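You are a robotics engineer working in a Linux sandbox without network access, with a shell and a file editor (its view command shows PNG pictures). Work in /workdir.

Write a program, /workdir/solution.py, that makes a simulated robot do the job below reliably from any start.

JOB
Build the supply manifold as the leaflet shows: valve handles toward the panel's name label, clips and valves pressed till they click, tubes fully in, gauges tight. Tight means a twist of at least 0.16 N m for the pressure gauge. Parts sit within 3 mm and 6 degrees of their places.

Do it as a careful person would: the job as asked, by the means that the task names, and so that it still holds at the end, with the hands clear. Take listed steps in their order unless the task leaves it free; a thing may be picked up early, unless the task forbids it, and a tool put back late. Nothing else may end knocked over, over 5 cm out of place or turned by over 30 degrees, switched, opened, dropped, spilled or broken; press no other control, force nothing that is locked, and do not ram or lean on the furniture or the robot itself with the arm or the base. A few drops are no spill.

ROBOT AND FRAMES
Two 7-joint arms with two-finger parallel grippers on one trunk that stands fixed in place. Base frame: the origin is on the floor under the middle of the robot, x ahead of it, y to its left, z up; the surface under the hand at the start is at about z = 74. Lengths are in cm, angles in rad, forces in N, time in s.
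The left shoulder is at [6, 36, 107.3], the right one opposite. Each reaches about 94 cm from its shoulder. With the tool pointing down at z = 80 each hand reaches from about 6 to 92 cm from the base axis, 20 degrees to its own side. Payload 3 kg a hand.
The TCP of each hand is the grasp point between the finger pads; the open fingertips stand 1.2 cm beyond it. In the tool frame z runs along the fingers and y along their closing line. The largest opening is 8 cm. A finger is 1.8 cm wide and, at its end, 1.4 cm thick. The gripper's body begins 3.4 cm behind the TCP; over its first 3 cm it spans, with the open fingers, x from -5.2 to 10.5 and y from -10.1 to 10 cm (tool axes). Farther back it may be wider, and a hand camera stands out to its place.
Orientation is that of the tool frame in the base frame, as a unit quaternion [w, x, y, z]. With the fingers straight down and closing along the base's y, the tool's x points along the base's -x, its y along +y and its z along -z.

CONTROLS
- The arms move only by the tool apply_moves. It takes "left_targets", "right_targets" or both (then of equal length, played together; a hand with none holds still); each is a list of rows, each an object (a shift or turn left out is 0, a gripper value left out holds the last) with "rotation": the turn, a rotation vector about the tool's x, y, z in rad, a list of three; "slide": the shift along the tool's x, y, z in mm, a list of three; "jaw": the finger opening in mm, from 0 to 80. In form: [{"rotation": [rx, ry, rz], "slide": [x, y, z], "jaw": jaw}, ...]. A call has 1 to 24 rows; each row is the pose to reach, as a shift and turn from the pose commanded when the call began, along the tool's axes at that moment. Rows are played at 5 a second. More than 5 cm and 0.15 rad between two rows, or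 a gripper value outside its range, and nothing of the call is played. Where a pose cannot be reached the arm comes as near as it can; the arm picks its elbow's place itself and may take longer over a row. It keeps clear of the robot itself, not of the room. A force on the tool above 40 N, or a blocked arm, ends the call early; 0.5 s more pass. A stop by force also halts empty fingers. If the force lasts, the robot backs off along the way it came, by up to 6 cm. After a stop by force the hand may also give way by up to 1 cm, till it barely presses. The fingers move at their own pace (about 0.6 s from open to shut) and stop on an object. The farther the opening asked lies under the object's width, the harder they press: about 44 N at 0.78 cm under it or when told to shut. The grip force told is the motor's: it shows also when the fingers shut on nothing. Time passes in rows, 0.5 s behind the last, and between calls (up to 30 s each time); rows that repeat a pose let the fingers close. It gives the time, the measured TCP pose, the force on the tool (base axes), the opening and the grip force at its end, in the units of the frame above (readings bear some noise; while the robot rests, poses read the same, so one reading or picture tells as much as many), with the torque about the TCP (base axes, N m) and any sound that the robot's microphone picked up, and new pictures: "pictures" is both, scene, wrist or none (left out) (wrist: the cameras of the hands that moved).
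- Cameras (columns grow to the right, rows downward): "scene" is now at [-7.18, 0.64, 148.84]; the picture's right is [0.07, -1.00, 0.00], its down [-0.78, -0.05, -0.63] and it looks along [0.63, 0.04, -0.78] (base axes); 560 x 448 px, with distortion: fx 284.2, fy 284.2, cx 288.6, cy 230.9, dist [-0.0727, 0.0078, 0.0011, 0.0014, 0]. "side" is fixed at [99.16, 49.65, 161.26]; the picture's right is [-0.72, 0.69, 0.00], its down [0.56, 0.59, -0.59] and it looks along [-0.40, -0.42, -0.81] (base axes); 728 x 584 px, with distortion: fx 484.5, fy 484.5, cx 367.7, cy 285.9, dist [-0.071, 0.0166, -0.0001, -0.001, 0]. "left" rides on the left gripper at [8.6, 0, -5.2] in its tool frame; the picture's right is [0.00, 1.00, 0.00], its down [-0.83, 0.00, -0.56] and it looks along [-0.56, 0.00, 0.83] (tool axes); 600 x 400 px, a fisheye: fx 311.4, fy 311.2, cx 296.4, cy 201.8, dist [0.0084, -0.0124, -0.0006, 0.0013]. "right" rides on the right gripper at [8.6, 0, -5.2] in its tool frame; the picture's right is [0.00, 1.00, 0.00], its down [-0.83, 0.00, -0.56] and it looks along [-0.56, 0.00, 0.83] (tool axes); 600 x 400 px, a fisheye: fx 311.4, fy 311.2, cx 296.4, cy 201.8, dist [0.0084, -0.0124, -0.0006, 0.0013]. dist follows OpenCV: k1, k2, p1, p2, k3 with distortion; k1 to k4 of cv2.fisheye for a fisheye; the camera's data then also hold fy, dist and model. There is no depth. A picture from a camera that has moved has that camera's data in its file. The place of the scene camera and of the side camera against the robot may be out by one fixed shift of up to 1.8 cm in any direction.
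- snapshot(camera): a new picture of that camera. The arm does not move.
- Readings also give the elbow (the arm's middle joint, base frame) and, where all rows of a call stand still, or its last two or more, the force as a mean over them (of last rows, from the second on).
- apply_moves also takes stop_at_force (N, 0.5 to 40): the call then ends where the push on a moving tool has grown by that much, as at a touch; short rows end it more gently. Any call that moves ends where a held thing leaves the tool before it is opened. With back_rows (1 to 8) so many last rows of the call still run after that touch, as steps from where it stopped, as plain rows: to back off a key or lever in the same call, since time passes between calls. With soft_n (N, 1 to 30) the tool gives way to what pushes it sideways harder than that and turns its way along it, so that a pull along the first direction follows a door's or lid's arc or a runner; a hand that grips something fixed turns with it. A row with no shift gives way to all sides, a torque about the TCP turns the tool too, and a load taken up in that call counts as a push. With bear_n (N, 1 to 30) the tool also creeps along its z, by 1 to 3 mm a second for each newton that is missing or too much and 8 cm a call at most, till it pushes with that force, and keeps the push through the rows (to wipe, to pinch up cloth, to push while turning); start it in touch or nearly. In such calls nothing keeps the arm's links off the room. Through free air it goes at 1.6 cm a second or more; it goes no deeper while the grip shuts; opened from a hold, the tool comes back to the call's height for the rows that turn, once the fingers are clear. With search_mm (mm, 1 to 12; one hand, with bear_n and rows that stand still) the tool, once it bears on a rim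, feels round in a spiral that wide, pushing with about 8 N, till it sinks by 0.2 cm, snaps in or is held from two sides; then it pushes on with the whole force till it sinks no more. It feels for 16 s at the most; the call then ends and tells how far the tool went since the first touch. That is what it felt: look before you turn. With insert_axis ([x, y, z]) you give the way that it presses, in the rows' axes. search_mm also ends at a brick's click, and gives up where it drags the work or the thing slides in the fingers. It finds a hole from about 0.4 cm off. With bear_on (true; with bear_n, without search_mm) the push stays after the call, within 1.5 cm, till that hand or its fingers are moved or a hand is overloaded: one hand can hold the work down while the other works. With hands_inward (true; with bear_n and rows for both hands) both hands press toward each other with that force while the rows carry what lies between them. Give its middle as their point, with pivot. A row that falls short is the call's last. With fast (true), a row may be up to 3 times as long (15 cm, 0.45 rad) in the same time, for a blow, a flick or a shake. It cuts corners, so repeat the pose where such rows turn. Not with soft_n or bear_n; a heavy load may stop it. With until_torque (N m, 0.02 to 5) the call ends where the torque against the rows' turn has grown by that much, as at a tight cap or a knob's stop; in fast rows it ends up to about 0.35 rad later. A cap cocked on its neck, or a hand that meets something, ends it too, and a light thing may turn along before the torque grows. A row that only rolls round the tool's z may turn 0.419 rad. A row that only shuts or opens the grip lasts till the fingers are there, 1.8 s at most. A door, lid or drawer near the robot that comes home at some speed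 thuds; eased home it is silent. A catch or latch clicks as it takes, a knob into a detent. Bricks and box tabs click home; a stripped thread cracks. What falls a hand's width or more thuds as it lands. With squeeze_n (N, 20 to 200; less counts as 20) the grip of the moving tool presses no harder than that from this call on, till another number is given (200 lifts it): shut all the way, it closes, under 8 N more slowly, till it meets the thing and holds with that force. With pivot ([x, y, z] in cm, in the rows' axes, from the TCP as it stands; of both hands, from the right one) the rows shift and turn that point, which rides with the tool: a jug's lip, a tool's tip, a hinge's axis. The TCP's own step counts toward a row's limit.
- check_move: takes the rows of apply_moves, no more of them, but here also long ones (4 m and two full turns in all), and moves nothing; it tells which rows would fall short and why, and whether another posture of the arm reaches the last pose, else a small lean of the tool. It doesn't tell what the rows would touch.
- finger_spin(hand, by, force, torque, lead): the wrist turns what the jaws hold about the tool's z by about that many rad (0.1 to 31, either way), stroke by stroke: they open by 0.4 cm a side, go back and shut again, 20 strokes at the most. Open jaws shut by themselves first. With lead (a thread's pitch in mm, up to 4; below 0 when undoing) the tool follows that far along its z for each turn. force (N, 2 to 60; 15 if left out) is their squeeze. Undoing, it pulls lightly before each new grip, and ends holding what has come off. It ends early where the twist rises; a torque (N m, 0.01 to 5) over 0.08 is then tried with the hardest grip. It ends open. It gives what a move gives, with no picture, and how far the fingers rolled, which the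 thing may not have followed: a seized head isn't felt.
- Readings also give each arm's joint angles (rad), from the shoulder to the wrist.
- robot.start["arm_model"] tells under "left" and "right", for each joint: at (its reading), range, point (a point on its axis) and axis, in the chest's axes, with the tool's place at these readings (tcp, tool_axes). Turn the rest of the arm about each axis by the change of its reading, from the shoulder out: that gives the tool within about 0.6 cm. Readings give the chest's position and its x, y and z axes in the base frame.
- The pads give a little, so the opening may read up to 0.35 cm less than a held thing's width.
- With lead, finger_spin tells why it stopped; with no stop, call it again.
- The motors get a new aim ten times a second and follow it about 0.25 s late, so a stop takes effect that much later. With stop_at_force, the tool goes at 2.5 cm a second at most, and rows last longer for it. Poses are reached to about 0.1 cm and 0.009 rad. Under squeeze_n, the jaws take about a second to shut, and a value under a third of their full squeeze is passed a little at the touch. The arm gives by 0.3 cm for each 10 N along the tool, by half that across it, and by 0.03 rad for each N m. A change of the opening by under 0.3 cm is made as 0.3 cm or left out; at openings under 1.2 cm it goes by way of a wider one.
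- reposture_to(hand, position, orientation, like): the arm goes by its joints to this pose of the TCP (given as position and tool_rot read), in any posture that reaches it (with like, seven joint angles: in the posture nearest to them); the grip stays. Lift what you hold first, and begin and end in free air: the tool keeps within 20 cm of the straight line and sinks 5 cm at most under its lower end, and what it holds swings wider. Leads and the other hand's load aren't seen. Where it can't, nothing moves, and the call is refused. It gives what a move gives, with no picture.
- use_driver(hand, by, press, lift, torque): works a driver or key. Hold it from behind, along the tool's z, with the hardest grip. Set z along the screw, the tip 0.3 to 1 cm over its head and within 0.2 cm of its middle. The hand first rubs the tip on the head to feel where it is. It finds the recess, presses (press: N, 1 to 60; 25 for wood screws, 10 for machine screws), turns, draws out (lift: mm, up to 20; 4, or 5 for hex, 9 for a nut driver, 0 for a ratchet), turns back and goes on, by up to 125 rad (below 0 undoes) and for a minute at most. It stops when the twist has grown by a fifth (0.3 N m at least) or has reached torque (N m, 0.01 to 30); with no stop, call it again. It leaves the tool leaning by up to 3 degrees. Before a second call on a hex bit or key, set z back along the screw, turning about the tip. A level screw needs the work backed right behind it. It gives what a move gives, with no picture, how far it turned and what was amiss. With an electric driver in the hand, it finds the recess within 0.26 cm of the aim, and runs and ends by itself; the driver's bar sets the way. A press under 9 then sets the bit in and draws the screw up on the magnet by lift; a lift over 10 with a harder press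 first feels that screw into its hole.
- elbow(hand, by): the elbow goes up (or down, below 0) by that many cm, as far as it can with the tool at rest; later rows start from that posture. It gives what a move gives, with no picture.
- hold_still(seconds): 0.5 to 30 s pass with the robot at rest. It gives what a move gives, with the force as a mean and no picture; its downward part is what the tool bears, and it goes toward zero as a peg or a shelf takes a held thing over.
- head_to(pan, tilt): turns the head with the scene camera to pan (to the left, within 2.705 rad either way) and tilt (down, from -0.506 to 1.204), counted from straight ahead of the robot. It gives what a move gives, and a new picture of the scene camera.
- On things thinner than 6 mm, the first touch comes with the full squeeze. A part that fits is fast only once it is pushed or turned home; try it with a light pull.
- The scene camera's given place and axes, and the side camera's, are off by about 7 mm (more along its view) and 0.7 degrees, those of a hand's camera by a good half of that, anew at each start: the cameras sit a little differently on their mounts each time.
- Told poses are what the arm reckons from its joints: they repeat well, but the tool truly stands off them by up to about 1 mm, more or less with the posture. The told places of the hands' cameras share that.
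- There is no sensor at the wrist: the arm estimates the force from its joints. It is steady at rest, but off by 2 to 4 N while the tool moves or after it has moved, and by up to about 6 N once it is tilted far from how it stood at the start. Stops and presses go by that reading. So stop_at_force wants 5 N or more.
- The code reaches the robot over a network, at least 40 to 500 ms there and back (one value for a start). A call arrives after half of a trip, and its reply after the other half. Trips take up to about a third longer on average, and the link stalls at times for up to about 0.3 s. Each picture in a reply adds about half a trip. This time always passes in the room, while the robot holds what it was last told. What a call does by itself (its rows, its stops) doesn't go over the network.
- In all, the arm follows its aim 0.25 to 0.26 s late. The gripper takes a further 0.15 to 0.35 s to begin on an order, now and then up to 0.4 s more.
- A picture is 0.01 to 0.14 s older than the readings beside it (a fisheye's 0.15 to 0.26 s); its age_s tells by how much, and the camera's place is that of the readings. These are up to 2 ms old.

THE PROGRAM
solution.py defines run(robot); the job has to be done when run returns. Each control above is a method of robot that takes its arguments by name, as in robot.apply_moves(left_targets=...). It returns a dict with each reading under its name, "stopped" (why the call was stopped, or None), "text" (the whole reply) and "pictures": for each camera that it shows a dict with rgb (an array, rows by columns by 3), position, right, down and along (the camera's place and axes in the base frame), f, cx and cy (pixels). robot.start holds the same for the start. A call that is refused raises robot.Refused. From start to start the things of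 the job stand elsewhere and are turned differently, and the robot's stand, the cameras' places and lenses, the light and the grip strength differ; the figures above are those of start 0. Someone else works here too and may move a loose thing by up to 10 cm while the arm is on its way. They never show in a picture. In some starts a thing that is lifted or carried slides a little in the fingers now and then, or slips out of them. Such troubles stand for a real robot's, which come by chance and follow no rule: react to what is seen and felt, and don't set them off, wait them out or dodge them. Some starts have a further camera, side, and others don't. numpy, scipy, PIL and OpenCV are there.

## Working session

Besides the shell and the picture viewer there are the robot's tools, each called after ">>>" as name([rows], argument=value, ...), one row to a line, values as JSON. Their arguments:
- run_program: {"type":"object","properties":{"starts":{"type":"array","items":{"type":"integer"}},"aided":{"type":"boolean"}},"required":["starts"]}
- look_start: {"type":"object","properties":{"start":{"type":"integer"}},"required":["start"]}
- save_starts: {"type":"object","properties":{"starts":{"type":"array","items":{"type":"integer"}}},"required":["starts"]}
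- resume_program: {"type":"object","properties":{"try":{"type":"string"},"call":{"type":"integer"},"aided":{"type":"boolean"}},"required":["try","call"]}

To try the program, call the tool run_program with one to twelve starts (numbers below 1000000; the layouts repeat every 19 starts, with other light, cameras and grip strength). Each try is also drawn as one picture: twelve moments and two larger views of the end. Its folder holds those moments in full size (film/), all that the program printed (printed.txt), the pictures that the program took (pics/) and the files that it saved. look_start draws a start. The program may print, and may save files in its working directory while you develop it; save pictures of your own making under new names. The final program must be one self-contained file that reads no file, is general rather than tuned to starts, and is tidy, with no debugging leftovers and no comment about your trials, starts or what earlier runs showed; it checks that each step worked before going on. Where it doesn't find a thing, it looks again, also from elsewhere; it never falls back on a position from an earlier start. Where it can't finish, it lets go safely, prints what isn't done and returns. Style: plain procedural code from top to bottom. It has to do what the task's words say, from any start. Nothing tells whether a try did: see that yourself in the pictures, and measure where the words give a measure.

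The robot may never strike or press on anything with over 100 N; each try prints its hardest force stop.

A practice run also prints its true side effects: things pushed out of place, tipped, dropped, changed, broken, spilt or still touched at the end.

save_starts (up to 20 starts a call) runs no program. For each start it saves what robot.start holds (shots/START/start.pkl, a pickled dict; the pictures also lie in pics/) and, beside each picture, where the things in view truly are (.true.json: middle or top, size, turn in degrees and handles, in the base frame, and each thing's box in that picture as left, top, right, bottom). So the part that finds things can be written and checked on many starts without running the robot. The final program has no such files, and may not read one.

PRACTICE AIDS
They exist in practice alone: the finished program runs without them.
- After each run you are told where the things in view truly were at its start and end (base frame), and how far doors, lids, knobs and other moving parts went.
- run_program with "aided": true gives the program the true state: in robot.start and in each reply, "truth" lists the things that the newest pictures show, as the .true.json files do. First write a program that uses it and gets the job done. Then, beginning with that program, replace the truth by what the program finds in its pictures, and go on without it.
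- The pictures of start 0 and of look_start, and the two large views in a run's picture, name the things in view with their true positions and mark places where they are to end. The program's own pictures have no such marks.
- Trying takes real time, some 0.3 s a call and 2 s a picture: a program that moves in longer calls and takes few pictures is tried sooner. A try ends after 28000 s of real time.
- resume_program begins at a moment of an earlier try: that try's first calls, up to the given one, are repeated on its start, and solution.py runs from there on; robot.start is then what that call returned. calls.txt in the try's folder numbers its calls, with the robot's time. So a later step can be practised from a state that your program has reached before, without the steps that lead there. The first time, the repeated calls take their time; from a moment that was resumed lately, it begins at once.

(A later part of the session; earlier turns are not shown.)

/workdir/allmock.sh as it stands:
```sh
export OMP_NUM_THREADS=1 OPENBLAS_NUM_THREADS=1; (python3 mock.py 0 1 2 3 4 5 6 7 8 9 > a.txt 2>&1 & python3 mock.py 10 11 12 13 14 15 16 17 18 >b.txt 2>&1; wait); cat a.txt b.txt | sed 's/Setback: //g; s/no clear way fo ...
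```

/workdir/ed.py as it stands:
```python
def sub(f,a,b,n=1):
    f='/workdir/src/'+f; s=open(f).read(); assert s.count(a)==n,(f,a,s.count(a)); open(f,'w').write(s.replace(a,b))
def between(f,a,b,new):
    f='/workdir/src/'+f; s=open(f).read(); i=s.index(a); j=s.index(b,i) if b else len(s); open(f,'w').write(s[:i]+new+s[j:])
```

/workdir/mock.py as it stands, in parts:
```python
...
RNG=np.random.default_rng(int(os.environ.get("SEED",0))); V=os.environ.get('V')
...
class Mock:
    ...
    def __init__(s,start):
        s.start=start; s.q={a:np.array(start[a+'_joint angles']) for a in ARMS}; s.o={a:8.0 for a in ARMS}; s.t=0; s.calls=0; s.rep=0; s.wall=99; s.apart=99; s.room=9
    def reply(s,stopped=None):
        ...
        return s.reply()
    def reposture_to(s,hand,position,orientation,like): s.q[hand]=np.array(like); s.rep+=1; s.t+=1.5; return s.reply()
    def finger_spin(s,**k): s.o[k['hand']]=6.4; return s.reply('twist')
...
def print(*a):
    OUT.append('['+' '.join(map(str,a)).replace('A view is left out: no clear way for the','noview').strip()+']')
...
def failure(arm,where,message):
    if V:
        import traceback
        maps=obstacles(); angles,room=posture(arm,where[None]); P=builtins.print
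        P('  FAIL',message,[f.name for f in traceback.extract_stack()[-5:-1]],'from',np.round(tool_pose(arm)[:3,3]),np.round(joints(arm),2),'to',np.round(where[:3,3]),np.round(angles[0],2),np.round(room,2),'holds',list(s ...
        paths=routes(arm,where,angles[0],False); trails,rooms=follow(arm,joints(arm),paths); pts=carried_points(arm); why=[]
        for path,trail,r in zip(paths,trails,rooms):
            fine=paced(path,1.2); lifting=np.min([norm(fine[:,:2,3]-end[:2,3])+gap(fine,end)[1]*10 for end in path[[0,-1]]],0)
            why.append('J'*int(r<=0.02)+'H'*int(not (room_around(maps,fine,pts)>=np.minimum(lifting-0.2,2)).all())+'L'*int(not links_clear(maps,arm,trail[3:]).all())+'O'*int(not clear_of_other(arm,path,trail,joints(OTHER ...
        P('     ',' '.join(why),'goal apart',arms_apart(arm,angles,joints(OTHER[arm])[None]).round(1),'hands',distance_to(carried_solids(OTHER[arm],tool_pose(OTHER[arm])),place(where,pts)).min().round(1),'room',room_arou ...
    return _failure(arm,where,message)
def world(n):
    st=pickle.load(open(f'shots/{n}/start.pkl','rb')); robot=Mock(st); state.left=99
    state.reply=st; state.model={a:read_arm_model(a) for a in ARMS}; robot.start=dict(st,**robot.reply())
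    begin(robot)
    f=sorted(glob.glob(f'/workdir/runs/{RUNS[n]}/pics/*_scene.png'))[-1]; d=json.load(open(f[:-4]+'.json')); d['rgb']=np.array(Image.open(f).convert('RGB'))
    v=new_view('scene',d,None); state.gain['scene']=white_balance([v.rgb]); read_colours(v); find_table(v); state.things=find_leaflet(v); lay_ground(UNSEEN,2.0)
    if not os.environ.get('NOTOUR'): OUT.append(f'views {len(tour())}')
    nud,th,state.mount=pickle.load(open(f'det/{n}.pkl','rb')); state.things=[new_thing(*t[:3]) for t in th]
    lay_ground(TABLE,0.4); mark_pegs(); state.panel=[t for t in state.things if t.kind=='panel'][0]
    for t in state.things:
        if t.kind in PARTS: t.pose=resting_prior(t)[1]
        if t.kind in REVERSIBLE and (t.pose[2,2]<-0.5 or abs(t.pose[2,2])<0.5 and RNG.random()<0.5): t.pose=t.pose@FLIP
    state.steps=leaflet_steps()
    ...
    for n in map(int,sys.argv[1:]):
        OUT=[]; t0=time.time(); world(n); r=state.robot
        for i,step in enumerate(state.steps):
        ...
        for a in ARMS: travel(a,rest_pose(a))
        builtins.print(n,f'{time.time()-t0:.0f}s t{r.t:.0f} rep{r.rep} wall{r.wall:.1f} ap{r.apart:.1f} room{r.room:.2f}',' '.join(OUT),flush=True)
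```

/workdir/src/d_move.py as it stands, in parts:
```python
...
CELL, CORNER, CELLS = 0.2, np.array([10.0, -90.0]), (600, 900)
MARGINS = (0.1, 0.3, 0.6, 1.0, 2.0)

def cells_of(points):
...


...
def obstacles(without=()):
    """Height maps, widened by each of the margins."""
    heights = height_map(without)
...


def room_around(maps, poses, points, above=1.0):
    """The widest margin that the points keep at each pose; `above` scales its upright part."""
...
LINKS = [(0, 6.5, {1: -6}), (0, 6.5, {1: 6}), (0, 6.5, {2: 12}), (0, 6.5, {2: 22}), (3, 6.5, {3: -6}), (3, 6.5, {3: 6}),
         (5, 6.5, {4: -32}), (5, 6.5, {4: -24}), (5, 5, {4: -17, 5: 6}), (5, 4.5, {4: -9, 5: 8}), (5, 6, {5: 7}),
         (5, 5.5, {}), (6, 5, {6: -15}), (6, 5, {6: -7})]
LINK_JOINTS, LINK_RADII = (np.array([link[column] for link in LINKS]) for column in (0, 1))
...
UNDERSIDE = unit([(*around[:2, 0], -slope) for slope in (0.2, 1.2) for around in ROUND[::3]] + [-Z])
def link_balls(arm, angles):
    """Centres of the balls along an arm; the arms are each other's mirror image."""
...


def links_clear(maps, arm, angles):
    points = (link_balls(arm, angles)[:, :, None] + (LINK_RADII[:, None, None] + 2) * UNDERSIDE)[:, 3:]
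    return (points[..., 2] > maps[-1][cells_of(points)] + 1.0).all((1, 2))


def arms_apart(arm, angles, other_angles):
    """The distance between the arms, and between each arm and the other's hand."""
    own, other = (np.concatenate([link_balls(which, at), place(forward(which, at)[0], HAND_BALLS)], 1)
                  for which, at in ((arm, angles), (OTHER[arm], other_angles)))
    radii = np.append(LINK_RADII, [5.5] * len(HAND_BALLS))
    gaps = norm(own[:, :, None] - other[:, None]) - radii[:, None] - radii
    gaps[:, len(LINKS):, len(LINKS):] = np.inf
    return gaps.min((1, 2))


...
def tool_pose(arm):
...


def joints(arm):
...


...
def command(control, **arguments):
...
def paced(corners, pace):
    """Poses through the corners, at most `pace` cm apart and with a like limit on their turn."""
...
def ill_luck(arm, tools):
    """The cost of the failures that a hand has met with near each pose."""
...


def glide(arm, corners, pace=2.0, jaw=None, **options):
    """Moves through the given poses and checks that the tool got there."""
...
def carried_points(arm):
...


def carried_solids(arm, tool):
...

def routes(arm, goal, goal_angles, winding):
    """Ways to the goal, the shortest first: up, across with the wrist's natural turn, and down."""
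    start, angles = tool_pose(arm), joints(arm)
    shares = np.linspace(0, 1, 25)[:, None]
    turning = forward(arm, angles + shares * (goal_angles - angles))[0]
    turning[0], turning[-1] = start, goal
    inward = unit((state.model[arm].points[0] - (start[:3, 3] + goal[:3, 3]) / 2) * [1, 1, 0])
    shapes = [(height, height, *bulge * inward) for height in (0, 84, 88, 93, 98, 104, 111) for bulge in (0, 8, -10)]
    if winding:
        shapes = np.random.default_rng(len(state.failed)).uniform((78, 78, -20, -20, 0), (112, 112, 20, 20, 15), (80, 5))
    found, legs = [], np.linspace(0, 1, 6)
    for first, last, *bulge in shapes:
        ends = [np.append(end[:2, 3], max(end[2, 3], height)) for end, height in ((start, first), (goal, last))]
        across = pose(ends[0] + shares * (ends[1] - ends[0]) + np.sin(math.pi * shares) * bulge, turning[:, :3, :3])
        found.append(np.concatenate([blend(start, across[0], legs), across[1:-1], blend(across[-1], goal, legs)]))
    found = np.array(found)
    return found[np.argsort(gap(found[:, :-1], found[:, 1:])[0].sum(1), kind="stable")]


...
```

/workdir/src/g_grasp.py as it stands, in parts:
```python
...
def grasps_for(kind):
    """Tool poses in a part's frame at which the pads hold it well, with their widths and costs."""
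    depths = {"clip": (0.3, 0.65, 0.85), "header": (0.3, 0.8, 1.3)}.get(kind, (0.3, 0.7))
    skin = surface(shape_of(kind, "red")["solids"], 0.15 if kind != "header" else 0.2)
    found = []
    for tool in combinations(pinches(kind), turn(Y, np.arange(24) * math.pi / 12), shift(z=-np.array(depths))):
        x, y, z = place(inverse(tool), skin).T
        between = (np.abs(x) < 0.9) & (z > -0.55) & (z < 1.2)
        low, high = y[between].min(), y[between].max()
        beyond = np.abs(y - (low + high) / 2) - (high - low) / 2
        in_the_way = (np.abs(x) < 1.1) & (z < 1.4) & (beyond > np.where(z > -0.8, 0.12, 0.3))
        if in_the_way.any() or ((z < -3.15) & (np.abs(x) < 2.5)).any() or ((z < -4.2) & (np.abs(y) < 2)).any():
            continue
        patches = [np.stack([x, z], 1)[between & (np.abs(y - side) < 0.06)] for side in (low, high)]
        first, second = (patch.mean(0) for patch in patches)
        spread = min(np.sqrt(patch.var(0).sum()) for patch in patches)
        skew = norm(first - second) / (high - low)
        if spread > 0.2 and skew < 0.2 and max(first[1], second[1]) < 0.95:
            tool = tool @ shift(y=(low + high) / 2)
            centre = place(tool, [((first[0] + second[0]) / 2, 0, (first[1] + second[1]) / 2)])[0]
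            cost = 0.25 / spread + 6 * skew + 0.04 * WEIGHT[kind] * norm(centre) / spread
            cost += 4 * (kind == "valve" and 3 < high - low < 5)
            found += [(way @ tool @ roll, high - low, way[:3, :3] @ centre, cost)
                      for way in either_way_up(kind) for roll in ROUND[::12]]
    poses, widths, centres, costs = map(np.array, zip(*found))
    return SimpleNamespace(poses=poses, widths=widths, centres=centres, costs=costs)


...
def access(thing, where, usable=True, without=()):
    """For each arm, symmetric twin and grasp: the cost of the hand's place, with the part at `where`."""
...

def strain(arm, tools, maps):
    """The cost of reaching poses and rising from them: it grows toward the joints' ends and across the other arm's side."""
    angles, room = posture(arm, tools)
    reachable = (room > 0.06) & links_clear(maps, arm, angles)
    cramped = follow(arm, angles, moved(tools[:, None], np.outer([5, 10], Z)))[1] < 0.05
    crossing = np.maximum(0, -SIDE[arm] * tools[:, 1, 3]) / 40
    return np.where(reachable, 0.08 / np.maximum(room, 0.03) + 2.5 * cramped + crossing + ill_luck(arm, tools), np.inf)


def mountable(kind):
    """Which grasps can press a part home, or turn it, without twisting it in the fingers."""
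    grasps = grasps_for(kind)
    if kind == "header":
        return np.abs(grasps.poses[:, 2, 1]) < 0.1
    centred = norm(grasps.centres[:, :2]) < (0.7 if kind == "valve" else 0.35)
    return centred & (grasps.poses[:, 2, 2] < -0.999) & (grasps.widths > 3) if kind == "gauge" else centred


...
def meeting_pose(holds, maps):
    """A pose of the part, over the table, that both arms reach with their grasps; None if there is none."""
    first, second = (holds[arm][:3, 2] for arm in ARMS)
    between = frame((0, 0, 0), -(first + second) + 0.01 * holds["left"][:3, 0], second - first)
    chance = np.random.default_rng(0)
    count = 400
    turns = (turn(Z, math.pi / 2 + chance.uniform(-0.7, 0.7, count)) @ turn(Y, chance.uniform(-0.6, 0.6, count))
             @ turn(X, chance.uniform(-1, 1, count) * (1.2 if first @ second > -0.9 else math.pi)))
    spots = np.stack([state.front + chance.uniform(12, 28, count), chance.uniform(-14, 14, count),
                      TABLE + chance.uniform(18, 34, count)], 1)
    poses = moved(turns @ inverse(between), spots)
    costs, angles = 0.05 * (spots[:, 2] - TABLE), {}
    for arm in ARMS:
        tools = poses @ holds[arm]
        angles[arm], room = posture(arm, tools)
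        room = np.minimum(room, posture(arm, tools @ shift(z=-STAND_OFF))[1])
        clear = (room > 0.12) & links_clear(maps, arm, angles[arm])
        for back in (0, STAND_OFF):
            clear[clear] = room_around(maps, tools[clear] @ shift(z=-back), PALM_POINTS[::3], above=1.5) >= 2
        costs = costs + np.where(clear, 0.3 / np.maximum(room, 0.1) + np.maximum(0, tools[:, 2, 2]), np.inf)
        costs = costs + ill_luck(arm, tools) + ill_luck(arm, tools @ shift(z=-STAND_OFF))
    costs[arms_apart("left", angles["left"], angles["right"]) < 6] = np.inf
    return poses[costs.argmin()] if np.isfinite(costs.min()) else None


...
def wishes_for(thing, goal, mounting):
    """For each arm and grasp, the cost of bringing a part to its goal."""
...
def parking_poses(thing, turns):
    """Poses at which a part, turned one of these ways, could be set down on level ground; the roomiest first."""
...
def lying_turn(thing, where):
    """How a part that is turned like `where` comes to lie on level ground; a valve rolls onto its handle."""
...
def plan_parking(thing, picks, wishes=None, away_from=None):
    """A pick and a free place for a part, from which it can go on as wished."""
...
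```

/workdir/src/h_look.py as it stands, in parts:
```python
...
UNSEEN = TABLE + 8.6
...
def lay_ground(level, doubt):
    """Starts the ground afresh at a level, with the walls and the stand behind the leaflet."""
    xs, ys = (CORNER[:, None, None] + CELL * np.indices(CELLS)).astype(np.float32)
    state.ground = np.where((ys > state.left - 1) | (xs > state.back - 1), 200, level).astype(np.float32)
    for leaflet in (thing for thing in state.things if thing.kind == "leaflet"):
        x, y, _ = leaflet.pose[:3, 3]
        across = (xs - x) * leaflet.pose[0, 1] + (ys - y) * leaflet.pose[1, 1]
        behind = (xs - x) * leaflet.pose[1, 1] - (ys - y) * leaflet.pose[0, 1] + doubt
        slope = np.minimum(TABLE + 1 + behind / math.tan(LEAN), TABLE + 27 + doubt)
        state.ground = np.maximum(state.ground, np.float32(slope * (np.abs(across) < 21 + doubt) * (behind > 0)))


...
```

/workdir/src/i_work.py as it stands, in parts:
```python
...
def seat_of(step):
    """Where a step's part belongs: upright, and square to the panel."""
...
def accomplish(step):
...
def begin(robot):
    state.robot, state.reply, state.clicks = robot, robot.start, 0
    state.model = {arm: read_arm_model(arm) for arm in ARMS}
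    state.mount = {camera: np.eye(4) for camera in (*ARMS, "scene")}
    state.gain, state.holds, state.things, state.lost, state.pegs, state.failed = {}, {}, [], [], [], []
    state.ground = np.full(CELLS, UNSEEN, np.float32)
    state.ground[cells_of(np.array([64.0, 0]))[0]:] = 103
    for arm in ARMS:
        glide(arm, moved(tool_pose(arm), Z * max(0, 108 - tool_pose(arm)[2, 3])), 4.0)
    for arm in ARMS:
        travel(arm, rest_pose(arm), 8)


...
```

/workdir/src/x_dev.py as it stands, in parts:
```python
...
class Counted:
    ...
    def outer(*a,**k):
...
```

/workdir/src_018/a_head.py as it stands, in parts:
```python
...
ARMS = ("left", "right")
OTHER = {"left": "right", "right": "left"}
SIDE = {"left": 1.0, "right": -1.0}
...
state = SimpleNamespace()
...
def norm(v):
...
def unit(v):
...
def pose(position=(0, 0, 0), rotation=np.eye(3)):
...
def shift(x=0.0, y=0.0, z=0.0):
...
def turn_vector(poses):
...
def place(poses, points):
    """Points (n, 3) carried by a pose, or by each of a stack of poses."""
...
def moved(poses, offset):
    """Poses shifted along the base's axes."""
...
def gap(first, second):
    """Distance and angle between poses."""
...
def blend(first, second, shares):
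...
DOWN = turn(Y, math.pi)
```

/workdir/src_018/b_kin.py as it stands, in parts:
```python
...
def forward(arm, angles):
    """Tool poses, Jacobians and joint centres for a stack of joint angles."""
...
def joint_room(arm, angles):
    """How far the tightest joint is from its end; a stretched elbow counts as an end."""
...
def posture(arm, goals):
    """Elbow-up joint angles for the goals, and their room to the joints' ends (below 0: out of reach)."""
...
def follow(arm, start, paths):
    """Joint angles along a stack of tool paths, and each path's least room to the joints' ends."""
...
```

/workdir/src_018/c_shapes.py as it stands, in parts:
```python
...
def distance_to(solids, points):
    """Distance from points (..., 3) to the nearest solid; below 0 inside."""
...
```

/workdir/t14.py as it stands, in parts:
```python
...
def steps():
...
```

```bash
cd /workdir; export OMP_NUM_THREADS=1 OPENBLAS_NUM_THREADS=1; cat > e.py <<'EOF'
from ed import *
between('d_move.py','def links_clear(','def arms_apart(','''def links_room(maps, arm, angles):
    """How far an arm's links keep from the walls and above what is on the table."""
    balls = link_balls(arm, angles)
    walls = ((state.back, state.left) - balls[..., :2]).min(2) - LINK_RADII
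    points = balls[:, 6:, None] + (LINK_RADII[6:, None, None] + 1) * UNDERSIDE
    heights = maps[-1][cells_of(points)]
    return np.minimum(walls.min(1) - 3, (points[..., 2] - heights * (heights < WALL)).min((1, 2)) - 2)


''')
sub('d_move.py','MARGINS = (0.1, 0.3, 0.6, 1.0, 2.0)','MARGINS, WALL = (0.1, 0.3, 0.6, 1.0, 2.0), 200')
sub('h_look.py','(xs > state.back - 1), 200, level)','(xs > state.back - 1), WALL, level)')
sub('g_grasp.py','(room > 0.12) & links_clear(maps, arm, angles[arm])','(room > 0.12) & (links_room(maps, arm, angles[arm]) > 1)')
between('g_grasp.py','def strain(','def mountable(','''def strain(arm, tools, maps):
    """The cost of reaching poses and of rising from them.

    It grows toward the joints' ends, with a straight wrist, and across the other arm's side.
    """
    angles, room = posture(arm, tools)
    cramped = follow(arm, angles, moved(tools[:, None], np.outer([5, 10], Z)))[1] < 0.05
    costs = 0.08 / np.maximum(room, 0.03) + 2.5 * cramped + 5 * np.clip(0.4 - angles[:, 5], 0, 0.4)
    costs += np.maximum(0, -SIDE[arm] * tools[:, 1, 3]) / 40 + ill_luck(arm, tools)
    return np.where((room > 0.06) & (links_room(maps, arm, angles) > 0.5), costs, np.inf)


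''')
sub('g_grasp.py','''        costs = costs + ill_luck(arm, tools) +''','''        costs += 5 * np.clip(0.4 - angles[arm][:, 5], 0, 0.4) + ill_luck(arm, tools) +''')
sub('i_work.py','''    state.ground = np.full(CELLS, UNSEEN, np.float32)
''','''    state.ground, state.left, state.back = np.full(CELLS, UNSEEN, np.float32), np.inf, np.inf
''')
between('d_move.py','def routes(',None,'''def lines(arm, goal, goal_angles, winding=False):
    """Ways to the goal, the best first: up, across with the wrist's natural turn, and down."""
    start, angles = tool_pose(arm), joints(arm)
    shares = np.linspace(0, 1, 25)[:, None]
    turning = forward(arm, angles + shares * (goal_angles - angles))[0]
    turning[0], turning[-1] = start, goal
    inward = unit((state.model[arm].points[0] - (start[:3, 3] + goal[:3, 3]) / 2) * [1, 1, 0])
    shapes = [(height, height, *bulge * inward) for height in (0, 84, 88, 93, 98, 104, 111) for bulge in (0, 8, -10)]
    if winding:
        shapes = np.random.default_rng(len(state.failed)).uniform((78, 78, -20, -20, 0), (112, 112, 20, 20, 15), (80, 5))
    paths = []
    for first, last, *bulge in shapes:
        ends = [np.append(end[:2, 3], max(end[2, 3], height)) for end, height in ((start, first), (goal, last))]
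        across = pose(ends[0] + shares * (ends[1] - ends[0]) + np.sin(math.pi * shares) * bulge, turning[:, :3, :3])
        paths.append(np.concatenate([blend(start, across[0], LEG), across[1:-1], blend(across[-1], goal, LEG)]))
    paths = np.array(paths)
    trails, rooms = follow(arm, angles, paths)
    drifts = np.abs(trails[:, -1] - goal_angles).max(1)
    costs = gap(paths[:, :-1], paths[:, 1:])[0].sum(1) + 30 * np.maximum(drifts - 0.3, 0)
    usable = (rooms > 0.03) & (joint_room(arm, trails[:, -1]) > 0.05) & (drifts < (2 if winding else 0.9))
    return [SimpleNamespace(path=paths[index], trail=trails[index], by_joints=False)
            for index in np.argsort(costs, kind="stable") if usable[index]]


def swings(arm, goal, goal_angles):
    """Ways to the goal, the lowest first: up, across by the joints, and down."""
    rises, ends = np.array([0, 4, 8, 13, 19, 26]), []
    for tool, angles in ((tool_pose(arm), joints(arm)), (goal, goal_angles)):
        paths = moved(tool, rises[:, None, None] * LEG[:, None] * Z)
        trails, rooms = follow(arm, angles, paths)
        ends.append([(rise, path, trail) for rise, path, trail, room in zip(rises, paths, trails, rooms)
                     if room > 0.03 or not rise])
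    ways = []
    for (_, up, rising), (_, down, falling) in sorted(itertools.product(*ends), key=lambda pair: pair[0][0] + pair[1][0]):
        middle = np.linspace(rising[-1], falling[-1], 25)
        ways.append(SimpleNamespace(path=np.concatenate([up, forward(arm, middle)[0], down[::-1]]),
                                    trail=np.concatenate([rising, middle, falling[::-1]]), by_joints=True))
    return ways


LEG = np.linspace(0, 1, 6)
ROUTES = (lines, swings, functools.partial(lines, winding=True))


def clear_of_other(arm, way, other_angles):
    """Whether an arm that goes this way keeps away from the other one, or at least comes no nearer."""
    apart = arms_apart(arm, way.trail, other_angles[None])
    other_hand = carried_solids(OTHER[arm], forward(OTHER[arm], other_angles[None])[0][0])
    hands = distance_to(other_hand, place(way.path, carried_points(arm)[::3])).min(1)
    return apart.min() > min(4.0, apart[0] - 0.3) and hands.min() > min(3.0, hands[0] - 0.3)


def plan_travel(arm, goal, maps, routes=ROUTES, other_angles=None):
    """The first clear way to the goal, or None. The margin round the hand may shrink only right over the way's ends."""
    angles, room = posture(arm, goal[None])
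    points = carried_points(arm)
    for way in (way for route in routes if room[0] > 0.03 for way in route(arm, goal, angles[0])):
        fine, links = paced(way.path, 1.2), links_room(maps, arm, way.trail)
        aside = np.min([norm(fine[:, :2, 3] - end[:2, 3]) + gap(fine, end)[1] * 10 for end in way.path[[0, -1]]], 0)
        if (links.min() > min(0, links[0] - 0.3) and (room_around(maps, fine, points) >= np.minimum(aside - 0.2, 2)).all()
                and clear_of_other(arm, way, joints(OTHER[arm]) if other_angles is None else other_angles)):
            return way
    return None


def swing(arm, angles):
    """Takes an arm to a posture by its joints, in short steps so that it keeps to the straight way there."""
    for like in np.linspace(joints(arm), angles, 1 + math.ceil(np.abs(angles - joints(arm)).max() / 0.6))[1:]:
        tool = forward(arm, like[None])[0][0]
        x, y, z, w = Rotation.from_matrix(tool[:3, :3]).as_quat().tolist()
        reply = command("reposture_to", hand=arm, position=tool[:3, 3].tolist(), orientation=[w, x, y, z], like=like.tolist())
        if reply["stopped"]:
            raise failure(arm, tool, f"the {arm} arm was stopped ({reply['stopped']})")


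def straighten_elbow(arm, maps):
    """Gives an arm whose elbow has drifted aside its upright posture again, where there is room for that."""
    here = tool_pose(arm)
    angles, room = posture(arm, here[None])
    trail = np.linspace(joints(arm), angles[0], 20)
    elbows = forward(arm, trail[[0, -1]])[2][:, 3]
    if room[0] > 0.03 and (np.abs(trail[-1] - trail[0]).max() > 0.35 or norm(elbows[1] - elbows[0]) > 5):
        way, links = SimpleNamespace(path=forward(arm, trail)[0], trail=trail), links_room(maps, arm, trail)
        if (room_around(maps, way.path, carried_points(arm)).min() >= 2 and gap(here, way.path)[0].max() < 8
                and links.min() > min(0, links[0] - 0.3) and clear_of_other(arm, way, joints(OTHER[arm]))):
            swing(arm, angles[0])


def go(arm, way, maps, jaw=None):
    pace = 3.0 if arm in state.holds else 4.0
    if way.by_joints:
        glide(arm, way.path[len(LEG) - 1], pace)
        swing(arm, way.trail[-len(LEG)])
    glide(arm, way.path[-1] if way.by_joints else way.path, pace, jaw)
    straighten_elbow(arm, maps)


def rest_pose(arm, height=110):
    return shift(37, SIDE[arm] * 36, height) @ DOWN


def find_way(arm, goal, maps):
    """A clear way to the goal, or None; the other hand makes way for it if it holds nothing."""
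    other = OTHER[arm]
    for routes in (ROUTES[:1], ROUTES[1:]):
        way = plan_travel(arm, goal, maps, routes)
        for aside in () if other in state.holds else (rest_pose(other), rest_pose(other, 134)):
            if not way and plan_travel(arm, goal, maps, routes, posture(other, aside[None])[0][0]):
                retreat = plan_travel(other, aside, maps)
                if retreat:
                    go(other, retreat, maps)
                    way = plan_travel(arm, goal, maps, routes)
        if way:
            return way
    return None


def travel(arm, goal, jaw=None):
    """Takes the hand through free air to the goal, by way of the open middle if need be."""
    maps = obstacles()
    straighten_elbow(arm, maps)
    way = find_way(arm, goal, maps)
    detour = not way and find_way(arm, shift(52, SIDE[arm] * 22, 102) @ DOWN, maps)
    if detour:
        go(arm, detour, maps)
        way = find_way(arm, goal, maps)
    if not way:
        raise failure(arm, goal, f"no clear way for the {arm} hand")
    go(arm, way, maps, jaw)
''')
s=open('mock.py').read()
i=s.index("        paths=routes("); j=s.index("        P('     '")
s=s[:i]+'''        pts=carried_points(arm); why=[]
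        for route in ROUTES[:2]:
          why.append('|')
          for w in route(arm,where,angles[0])[:14]:
            fine=paced(w.path,1.2); lifting=np.min([norm(fine[:,:2,3]-end[:2,3])+gap(fine,end)[1]*10 for end in w.path[[0,-1]]],0); L=links_room(maps,arm,w.trail)
            why.append('H'*int(not (room_around(maps,fine,pts)>=np.minimum(lifting-0.2,2)).all())+'L'*int(L.min()<min(0,L[0]-.3))+'O'*int(not clear_of_other(arm,w,joints(OTHER[arm]))))
'''+s[j:]
s=s.replace("state.left=99\n","\n").replace("def reposture_to(s,hand,position,orientation,like): s.q","def reposture_to(s,hand,position,orientation,like): s.big+=np.abs(s.q[hand]-like).max()>0.45; s.q").replace("s.rep=0;","s.rep=0; s.big=0;").replace("rep{r.rep}","rep{r.rep}/{r.big}")
s=s.replace("OUT=[]; t0=time.time(); world(n)","OUT=[]; t0=time.time(); RNG=np.random.default_rng(n+100*int(os.environ.get('SEED',0))); world(n)")
open('mock.py','w').write(s)
EOF
python3 e.py; (V=1 timeout 500 python3 mock.py 6 14 3 > a.txt 2>&1 & V=1 timeout 500 python3 mock.py 4 10 >b.txt 2>&1; wait); cat a.txt b.txt | grep -v '^  File\|^    [a-zA-Z~^ ]*(' | cut -c1-330 | head -40
```

```text
  FAIL no clear way for the left hand ['advance', 'bring_within_grasp', 'hand_over', 'travel'] from [34. 48. 80.] [-0.16  0.09 -0.05  2.98  0.68  0.02 -2.35] to [55. 15. 93.] [ 0.31  0.27  0.    2.08  0.35  1.06 -1.54] [0.96] holds ['left'] other [48.  6. 90.]
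      | HO HO | HO HO HO HO HO HO goal apart [-1.3] hands 0.1 room [1. 2.]
  FAIL no clear way for the right hand ['accomplish', 'advance', 'pick', 'travel'] from [ 52. -22. 102.] [ 0.59 -0.14 -0.3   2.37 -0.05  0.91  0.33] to [34. 39. 90.] [ 1.25  0.86  0.    1.3  -0.55  0.71 -2.24] [0.68] holds [] other [ 37.  36. 110.]
      | O O O O O O O O O O O O O O | O O O O O O O O O O O O O O goal apart [-2.4] hands -0.2 room [2. 2.]
6 85s t958 rep32/18 wall16.9 ap4.1 room0.05 views 30 tR9/15>(41,-32) cL10/0 tR11/30>(54,-38) vL8/15h2.1 vL12/3h3.5 [Setback: no clear way for the left hand] vR8/28h1.9 [Setback: no clear way for the right hand] vL10/28h2.2 vR7/16h1.8 vR10/32h1.3 vR10/45>(41,34)
14 47s t830 rep22/11 wall3.4 ap4.2 room0.18 views 30 cR5/0>(70,-25) tL8/0>(54,36) vL6/14h1.9 vL7/45h3.5 vR7/18h2.2 vR8/34h2.5 vR7/6h3.6
3 47s t870 rep21/6 wall17.8 ap6.3 room0.05 views 30 cR6/0>(66,-36) cR7/15>(66,-36) tR12/15>(50,-38) vR11/16>(66,-36) vR6/5h2.1 vL7/17h2.5 vL7/15h2.7 vL8/17h2.1
4 131s t493 rep13/2 wall8.4 ap6.1 room0.34 views 28 hR5/15 vR10/0>(57,-42) tR10/0>(72,-41) tL11/15>(57,56) vR11/13>(57,-58) tR10/0>(66,-54) tL11/0>(63,-12) tR10/0>(69,-12) tR10/0>(58,-11) tR10/0>(69,-12) tR10/0>(58,-11) tR10/0>(69,-12) tR10/0>(58,-11) tR10/0>(69,-12) tR10/0>(58,-11) FAILED 2
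10 53s t971 rep28/10 wall11.5 ap3.7 room0.04 views 30 tL9/15>(47,41) gR5/0h1.9 vL6/15h2.1 vL6/3h2.5 vL6/3h3.6 vR8/3h2.8 vR10/31h1.3 tR11/0>(47,23) vL10/10h1.3
```

```bash
cd /workdir; export OMP_NUM_THREADS=1 OPENBLAS_NUM_THREADS=1; cat > t26.py <<'EOF'
import os; os.environ['NOTOUR']='1'
exec(open('mock.py').read().split("if __name__")[0]); OUT=[]; print=builtins.print
world(4); print(state.left,state.front)
q=np.array([[1.25,0.86,0,1.3,-0.55,0.71,-2.24]])
for x in (25,37,50,62):
  print([ (y,z,arms_apart('right',q,posture('left',(shift(x,y,z)@DOWN)[None])[0])[0].round(),posture('left',(shift(x,y,z)@DOWN)[None])[1][0].round(2)) for y in (36,46) for z in (110,125,134,145)])
for t in state.things:
    if t.kind in ('panel','leaflet','clip','header'): print(t.kind,t.colour,np.round(t.pose[:3,3],1),np.round(np.degrees(turn_vector(t.pose))))
for i in (0,1):
    s=state.steps[i]; h=[t for t in state.things if t.kind=='header' and t.colour==s.colour][0]; h.pose=seat_of(s); h.mounted=True; s.part=h
for i in range(2,6):
  step=state.steps[i]; h=[t for t in state.things if t.kind=='clip'][0]
  w=wishes_for(h,seat_of(step),True); print(np.round(seat_of(step)[:3,3],1),{k:v.min() for k,v in w.items()})
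EOF
python3 t26.py; grep '^4 ' a.txt b.txt | cut -c1-100
```

```text
73.0 45.0
[(36, 110, -8.0, 0.13), (36, 125, 3.0, 0.59), (36, 134, 3.0, 0.75), (36, 145, 3.0, 0.91), (46, 110, -3.0, 0.16), (46, 125, 0.0, 0.61), (46, 134, 0.0, 0.81), (46, 145, 0.0, 0.94)]
[(36, 110, -3.0, 0.34), (36, 125, 3.0, 0.75), (36, 134, 3.0, 1.05), (36, 145, 3.0, 0.89), (46, 110, 1.0, 0.38), (46, 125, 1.0, 0.78), (46, 134, 1.0, 1.08), (46, 145, 1.0, 0.86)]
[(36, 110, 3.0, 0.67), (36, 125, 3.0, 1.04), (36, 134, 3.0, 1.07), (36, 145, 3.0, 0.5), (46, 110, 2.0, 0.71), (46, 125, 2.0, 1.07), (46, 134, 2.0, 1.04), (46, 145, 2.0, 0.44)]
[(36, 110, 3.0, 1.06), (36, 125, 3.0, 0.98), (36, 134, 3.0, 0.6), (36, 145, 2.0, -1.0), (46, 110, 2.0, 1.1), (46, 125, 2.0, 0.94), (46, 134, 2.0, 0.55), (46, 145, 2.0, -1.0)]
leaflet None [86.9  3.9 74.3] [-0. 30. -0.]
panel None [67.8  7.  74.1] [  0.   0. 173.]
header red [68.4 44.4 76.3] [-0.  0. -2.]
header blue [ 66.4 -36.   76.4] [0. 0. 0.]
clip None [ 74.1 -19.3  75.4] [ -0.  -0. -29.]
clip None [ 52.7 -16.9  75.4] [ -0.   0. -98.]
clip None [59.4 23.3 75.3] [   7.   21. -151.]
clip None [52.  35.9 75.2] [ 10. -10. -81.]
[79.4  0.6 80.4] {'left': 1.7846685306444023, 'right': 1.9060994776694673}
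[55.2  3.4 80.4] {'left': 0.9704774533186074, 'right': 1.1220970081704373}
[80.4  9.3 80.4] {'left': 1.4075322007000908, 'right': 5.616434835925012}
[56.2 12.1 80.4] {'left': 0.9956397409897944, 'right': 1.5847430288397304}
b.txt:4 131s t493 rep13/2 wall8.4 ap6.1 room0.34 views 28 hR5/15 vR10/0>(57,-42) tR10/0>(72,-41) tL1
```

```bash
cd /workdir; export OMP_NUM_THREADS=1 OPENBLAS_NUM_THREADS=1; cat > t26.py <<'EOF'
import os; os.environ['NOTOUR']='1'
exec(open('mock.py').read().split("if __name__")[0]); OUT=[]; print=builtins.print
RNG=np.random.default_rng(4); world(4)
for i in (0,1): accomplish(state.steps[i]); print(OUT)
step=state.steps[2]; C=[t for t in state.things if t.kind=='clip']
w=wishes_for(C[0],seat_of(step),True); print({k:(v.min(),np.isfinite(v).sum()) for k,v in w.items()})
for c in C:
    a=access(c,c.pose); print(np.round(c.pose[:3,3],1),c.pose[2,2],{k:(v.min().round(1),(v+w[k]).min().round(1)) for k,v in a.items()})
for t in state.things:
    if t.kind in ('header',): print(t.kind,t.colour,np.round(t.pose[:3,3],1),np.round(np.degrees(turn_vector(t.pose))))
EOF
python3 t26.py
```

```text
[]
['hR5/15']
{'left': (1.7846685306444023, 82), 'right': (1.9060994776694673, 82)}
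[ 74.1 -19.3  75.4] 0.9999999999999998 {'left': (inf, inf), 'right': (1.4, inf)}
[ 52.7 -16.9  75.4] 0.9999999999999998 {'left': (0.5, inf), 'right': (0.7, inf)}
[59.4 23.3 75.3] 0.9608318763622901 {'left': (1.1, inf), 'right': (1.8, inf)}
[52.  35.9 75.2] 0.9746587816683348 {'left': (1.2, inf), 'right': (3.7, inf)}
header red [67.3  2.  78.4] [  0.   0. 173.]
header blue [68.3 10.7 78.4] [  0.   0. 173.]
```

```bash
cd /workdir; export OMP_NUM_THREADS=1 OPENBLAS_NUM_THREADS=1; cat >> t26.py <<'EOF'
g=grasps_for('clip')
import collections
def summ(m): return collections.Counter((round(g.widths[i],1),int(np.degrees(np.arccos(-g.poses[i][2,2]))+.5),tuple(np.round(g.centres[i][:2],1))) for i in np.nonzero(m)[0])
print(summ(np.isfinite(w['left'])))
for c in C[1:2]: print(summ(np.isfinite(access(c,c.pose)['left'].min(0))))
EOF
python3 t26.py | tail -2 | cut -c1-2500
```

```text
Counter({(5.8, 15, (0.0, 0.0)): 8, (5.8, 15, (0.1, 0.0)): 8, (5.8, 15, (-0.1, 0.0)): 8, (5.8, 15, (-0.2, 0.0)): 8, (5.8, 15, (0.2, 0.0)): 8, (5.8, 30, (0.1, 0.0)): 6, (5.8, 30, (0.2, 0.0)): 6, (5.8, 30, (-0.1, 0.0)): 6, (5.8, 30, (-0.2, 0.0)): 6, (5.8, 30, (-0.0, 0.0)): 4, (5.8, 15, (0.3, 0.0)): 4, (5.8, 15, (-0.3, 0.0)): 4, (5.8, 30, (0.3, 0.0)): 3, (5.8, 30, (-0.3, 0.0)): 3})
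Counter({(1.8, 15, (-0.0, 2.2)): 8, (5.8, 0, (-0.0, 0.0)): 4, (1.8, 0, (-0.0, 0.0)): 4, (1.8, 0, (0.0, 1.2)): 4, (1.8, 15, (-0.0, 1.3)): 4, (1.8, 0, (0.0, 2.2)): 4, (1.8, 30, (-0.0, 2.2)): 4, (1.8, 30, (-0.0, 2.3)): 4, (5.8, 0, (-0.3, 0.0)): 2, (5.8, 0, (0.3, 0.0)): 2, (5.8, 0, (-0.5, 0.0)): 2, (5.8, 0, (0.5, 0.0)): 2, (1.8, 45, (-0.0, 2.2)): 2, (1.8, 45, (-0.0, 2.3)): 2})
```

```bash
cd /workdir; export OMP_NUM_THREADS=1 OPENBLAS_NUM_THREADS=1; cat > e.py <<'EOF'
from ed import *
sub('g_grasp.py','"clip": (0.3, 0.65, 0.85)','"clip": (0.35, 0.7, 0.85, 1.0)')
sub('g_grasp.py','''    return np.where((room > 0.06) & (links_room(maps, arm, angles) > 0.5), costs, np.inf)''',
'''    apart = arms_apart(arm, angles, posture(OTHER[arm], rest_pose(OTHER[arm], ALOFT)[None])[0])
    return np.where((room > 0.06) & (links_room(maps, arm, angles) > 0.5) & (apart > 7), costs, np.inf)''')
sub('d_move.py','rest_pose(other, 134)','rest_pose(other, ALOFT)')
sub('d_move.py','LEG = np.linspace(0, 1, 6)','LEG, ALOFT = np.linspace(0, 1, 6), 134')
between('d_move.py','def swings(','LEG, ALOFT','''def swings(arm, goal, goal_angles):
    """Ways to the goal, the lowest first: up, or up and away from the shoulder; across by the joints; and down."""
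    ends = []
    for tool, angles in ((tool_pose(arm), joints(arm)), (goal, goal_angles)):
        outward = unit((tool[:3, 3] - state.model[arm].points[0]) * [1, 1, 0])
        rises = np.outer([0, 4, 8, 13, 19, 26], Z).tolist() + np.outer([8, 16], Z + 0.5 * outward).tolist()
        paths = moved(tool, np.array(rises)[:, None] * LEG[:, None])
        trails, rooms = follow(arm, angles, paths)
        ends.append([(rise[2], path, trail) for rise, path, trail, room in zip(rises, paths, trails, rooms)
                     if room > min(0.03, joint_room(arm, angles) - 0.01)])
    for (_, up, rising), (_, down, falling) in sorted(itertools.product(*ends), key=lambda pair: pair[0][0] + pair[1][0]):
        middle = np.linspace(rising[-1], falling[-1], 25)
        yield SimpleNamespace(path=np.concatenate([up, forward(arm, middle)[0], down[::-1]]),
                              trail=np.concatenate([rising, middle, falling[::-1]]), by_joints=True)


''')
s=open('mock.py').read(); s=s.replace("route(arm,where,angles[0])[:14]","list(route(arm,where,angles[0]))[:14]"); open('mock.py','w').write(s)
EOF
python3 e.py; V=1 sh allmock.sh > /dev/null 2>&1 &
sleep 575; cat a.txt b.txt | cut -c1-330
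```

```text
0 60s t1015 rep44/8 wall6.8 ap4.0 room0.08 views 30 hL7/15h2.6 vL6/16h2.2 tL10/15>(48,46) vL10/16>(62,49) vL6/16h2.1 tR11/15>(48,-47) vL7/7h1.7 vL7/15h1.9 vR8/16h1.8 tR10/0>(48,22) tL11/0>(63,25) vR8/15h1.6
1 56s t861 rep19/3 wall3.6 ap4.7 room0.09 views 30 cL10/0>(46,49) tL12/15>(49,48) cR12/30>(46,-50) cR6/30h2.6 vL6/18h2.2 vL9/32h1.5 vR9/18h2.0
2 66s t775 rep27/6 wall5.2 ap4.1 room0.06 views 30 hR5/15 vL6/31h2.3 vL7/17h2.5 vL10/24h1.4 vL11/24h1.4
3 50s t870 rep21/6 wall17.8 ap6.3 room0.05 views 30 cR6/0>(66,-36) cR6/8>(66,-36) tR12/15>(50,-38) vR11/16>(66,-36) vR6/5h2.1 vL7/17h2.5 vL7/15h2.7 vL8/17h2.1
4 38s t898 rep33/10 wall8.4 ap4.5 room0.10 views 28 hR5/15 cR7/15>(57,-11) gR6/15>(57,-42) vL6/15h3.6 vL7/16h1.9 vL7/16h1.9 vL5/30 vR6/13h3.6
5 39s t808 rep33/12 wall8.8 ap3.5 room0.14 views 30 cR6/15 vL6/8h2.9 vL8/10h1.9 vL9/17h2.8 vL8/14h2.7 vR9/16h1.5
  FAIL no clear way for the left hand ['advance', 'bring_within_grasp', 'hand_over', 'travel'] from [34. 48. 80.] [ 0.57  0.15 -0.7   2.92  1.11  0.11 -2.67] to [55. 15. 93.] [ 0.31  0.27  0.    2.08  0.35  1.06 -1.54] [0.96] holds ['left'] other [48.  6. 90.]
      | HO HO | HO HO HO HO HO HO HO HO goal apart [-1.3] hands -1.4 room [1. 2.]
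  FAIL no clear way for the right hand ['accomplish', 'advance', 'pick', 'travel'] from [ 52. -22. 102.] [ 0.59 -0.14 -0.3   2.37 -0.05  0.91  0.33] to [34. 39. 90.] [ 1.25  0.86  0.    1.3  -0.55  0.71 -2.24] [0.68] holds [] other [ 37.  36. 110.]
      | O O O O O O O O O O O O O O | O O O O O O O O O O O O O O goal apart [-2.4] hands -0.2 room [2. 2.]
6 74s t871 rep27/12 wall13.0 ap4.1 room-1.00 views 30 tR7/15>(41,-34) vL8/0h2.5 vL12/3h3.5 [OUT OF RANGE left [ 0.6   0.15 -0.72  2.92  1.13  0.11 -2.69] [34. 48. 80.]] [Setback: no clear way for the left hand] vR8/28h1.9 [Setback: no clear way for the right hand] vL10/28h2.2 vR6/16h1.9 vR8/16h1.7 vR9/32h1.3
7 70s t985 rep41/15 wall2.8 ap4.2 room-1.00 views 30 hL6/0>(55,-10) cL6/15>(54,-8) gL6/30h2.0 vL9/46h1.4 vL8/45>(54,-8) vL10/46h1.4 [OUT OF RANGE left [ 0.01 -0.02  0.35  2.69 -2.4   0.39 -0.41] [46. 21. 89.]] vR7/17h2.5 tR10/0>(55,12) tR11/15>(58,25) vR6/4h2.9
8 73s t1000 rep42/16 wall3.2 ap3.1 room0.05 views 30 cL6/0 tR9/15>(48,36) tL11/0>(48,-26) tL10/0>(63,36) cR12/15>(48,-60) cR7/30h1.7 vL7/17h2.4 tR10/0>(48,14) vR8/9h1.8 tR11/0>(63,14) vR12/15>(57,-26) vR7/4h3.6
10 55s t960 rep26/9 wall11.5 ap3.7 room0.04 views 30 tL9/15>(47,41) gR5/0h1.9 vL6/15h2.1 vL6/3h2.5 vL6/3h3.6 vR8/3h2.8 vR10/31h1.3 tR11/0>(47,23) vL10/10h1.3
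11 45s t787 rep26/5 wall16.1 ap4.7 room0.06 views 30 vL7/16h1.9 vL7/18h2.1 vR9/14h1.4 vR7/11h3.1 vL7/1h2.9
12 93s t1052 rep26/3 wall10.2 ap6.3 room0.21 views 30 vR9/4>(52,19) gL5/0h2.4 vL6/7h2.5 vL6/18h2.7 tL10/0>(62,19) tR11/15>(52,-38) tR12/31>(67,-38) vL6/1h1.6 vL6/16h1.9 vR7/11h2.1 tR11/0>(54,19) tR11/15>(68,19) vR8/31>(58,-36)
13 40s t880 rep48/21 wall11.6 ap4.5 room0.06 views 28 hR7/15 gL6/15h1.9 gR5/15>(58,-12) vL6/10h3.3 tL10/0>(58,-12) vL6/16h1.9 vL6/2h2.3
14 41s t833 rep18/7 wall3.2 ap6.3 room0.24 views 30 cL7/15>(54,36) tL8/0>(54,36) vL6/14h1.9 vL7/45h3.5 vR7/18h2.2 vR8/34h2.5 vR7/6h3.6
15 60s t994 rep35/5 wall5.2 ap4.8 room0.06 views 30 cR8/1>(41,8) tL7/0>(58,4) vL7/45h3.8 vL9/28h1.4 vL10/15h1.3 vR8/5h3.5 tR12/15>(42,8) vL13/2>(59,20) vL7/5h2.6 vR14/29h1.3>(41,22)
16 54s t821 rep25/5 wall4.1 ap5.0 room0.03 views 30 vL7/18h2.2 vL7/18h3.1 vL9/48>(54,51) vR6/4h2.7 vR7/4h2.7 vR10/45>(53,-39)
  FAIL no clear way for the right hand ['advance', 'bring_within_grasp', 'hand_over', 'travel'] from [32. 37. 81.] [ 1.21  0.91  0.01  1.54 -0.23  0.27  1.87] to [52. -3. 97.] [ 0.46  0.27  0.    2.02  0.69  1.13 -1.02] [1.02] holds ['right'] other [ 37.  36. 134.]
      | O O H H O O H H O O H O O O | H H H H H H O HO H H O HO H O goal apart [33.] hands 38.4 room [0.3 2. ]
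17 92s t926 rep36/12 wall3.4 ap4.1 room0.05 views 30 hL6/0 vR9/25h2.9 [Setback: no clear way for the right hand] vL12/12>(67,36) vL6/4h3.6 vL13/17h1.5>(37,-46) vL9/25h1.9 vL10/15h1.3
18 93s t952 rep24/8 wall9.3 ap4.0 room0.18 views 30 cL8/15>(46,50) cR7/30h2.6 vL7/45h3.6 tR11/15>(46,-44) tL10/0>(52,20) vL7/3h2.9 vR7/12h3.3 vL9/1h2.6 tR11/0>(52,20) vR10/3h1.3
```

```bash
cd /workdir; tail -n 3 a.txt | cut -c1-400; pgrep -fa mock.py
```

```text
7 70s t985 rep41/15 wall2.8 ap4.2 room-1.00 views 30 hL6/0>(55,-10) cL6/15>(54,-8) gL6/30h2.0 vL9/46h1.4 vL8/45>(54,-8) vL10/46h1.4 [OUT OF RANGE left [ 0.01 -0.02  0.35  2.69 -2.4   0.39 -0.41] [46. 21. 89.]] vR7/17h2.5 tR10/0>(55,12) tR11/15>(58,25) vR6/4h2.9
8 73s t1000 rep42/16 wall3.2 ap3.1 room0.05 views 30 cL6/0 tR9/15>(48,36) tL11/0>(48,-26) tL10/0>(63,36) cR12/15>(48,-60) cR7/30h1.7 vL7/17h2.4 tR10/0>(48,14) vR8/9h1.8 tR11/0>(63,14) vR12/15>(57,-26) vR7/4h3.6
9 133s t385 rep11/2 wall3.7 ap4.6 room0.07 views 28 hL10/0>(64,37) hL5/0 cR6/0 vR8/21>(58,-59) tR9/30>(58,36) [search] [Setback: found no gauge that can be taken] [search] [Setback: found no gauge that can be taken] [search] [Setback: found no gauge that can be taken] [search] [Setback: found no gauge that can be taken] [search] [Setback: found no gauge that can be taken] [search] [Setback: found 
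```

```bash
cd /workdir; export OMP_NUM_THREADS=1 OPENBLAS_NUM_THREADS=1; cat > t26.py <<'EOF'
import os; os.environ['NOTOUR']='1'
exec(open('mock.py').read().split("if __name__")[0]); OUT=[]; print=builtins.print
RNG=np.random.default_rng(9); world(9)
print('left',state.left,'front',state.front)
for t in state.things:
    if t.kind in ('panel','leaflet','gauge'): print(t.kind,np.round(t.pose[:3,3],1),np.round(np.degrees(turn_vector(t.pose))))
for i in range(7): accomplish(state.steps[i])
print(OUT)
G=[t for t in state.things if t.kind=='gauge' and not t.mounted]; g=grasps_for('gauge')
for i in (6,7):
    w=wishes_for(G[0],seat_of(state.steps[i]),True); print(i,np.round(seat_of(state.steps[i])[:3,3],1),{k:v.min() for k,v in w.items()})
for c in G:
    a=access(c,c.pose); print(np.round(c.pose[:3,3],1),c.pose[2,2],{k:v.min().round(1) for k,v in a.items()})
    for k in ARMS:
        m=a[k].min(0); print(k,[(round(g.widths[i],1),int(np.degrees(np.arccos(g.poses[i][2,2]))),round(m[i],1)) for i in np.argsort(m)[:12] if np.isfinite(m[i])])
    p=plan_parking(c,a,w); print(p.cost)
    poses,costs=parking_poses(c,[lying_turn(c,c.pose),np.eye(4)]); print(len(poses),[(np.round(p[:3,3]).tolist(),round(p[2,2]),round(k,1)) for p,k in zip(poses[:6],costs[:6])])
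pickle.dump([(t.kind,t.colour,t.pose,t.mounted) for t in state.things],open('s9.pkl','wb'))
EOF
python3 t26.py
```

```text
left 58.0 front 46.0
leaflet [ 87.5 -18.4  74.3] [-0. 30.  1.]
panel [ 68.5 -12.5  74.1] [ -0.   0. -89.]
gauge [ 90.5 -47.4  76.2] [ 110. -142.    0.]
gauge [81.3 15.5 77. ] [ -0.   0. -81.]
['hL10/0>(64,37)', 'hL5/0', 'cR6/0', 'vR8/21>(58,-59)', 'tR9/30>(58,36)']
6 [ 73.6 -20.4  82.3] {'left': inf, 'right': 2.311110084261904}
7 [ 64.8 -20.5  82.3] {'left': inf, 'right': 0.6549552624412885}
[ 90.5 -47.4  76.2] -0.9999999999999994 {'left': inf, 'right': 0.8}
left []
right [(2.1, 29, 0.8), (2.1, 30, 0.8), (2.1, 45, 1.4), (2.1, 45, 1.4), (2.1, 29, 1.7), (2.1, 30, 1.7), (4.2, 45, 1.9), (4.2, 45, 1.9)]
inf
15568 [([72.0, 38.0, 76.0], -1, 1.5), ([72.0, 38.0, 76.0], 1, 1.5), ([72.0, 38.0, 76.0], 1, 1.5), ([72.0, 38.0, 76.0], 1, 1.5), ([72.0, 40.0, 76.0], -1, 1.5), ([72.0, 38.0, 76.0], 1, 1.5)]
```

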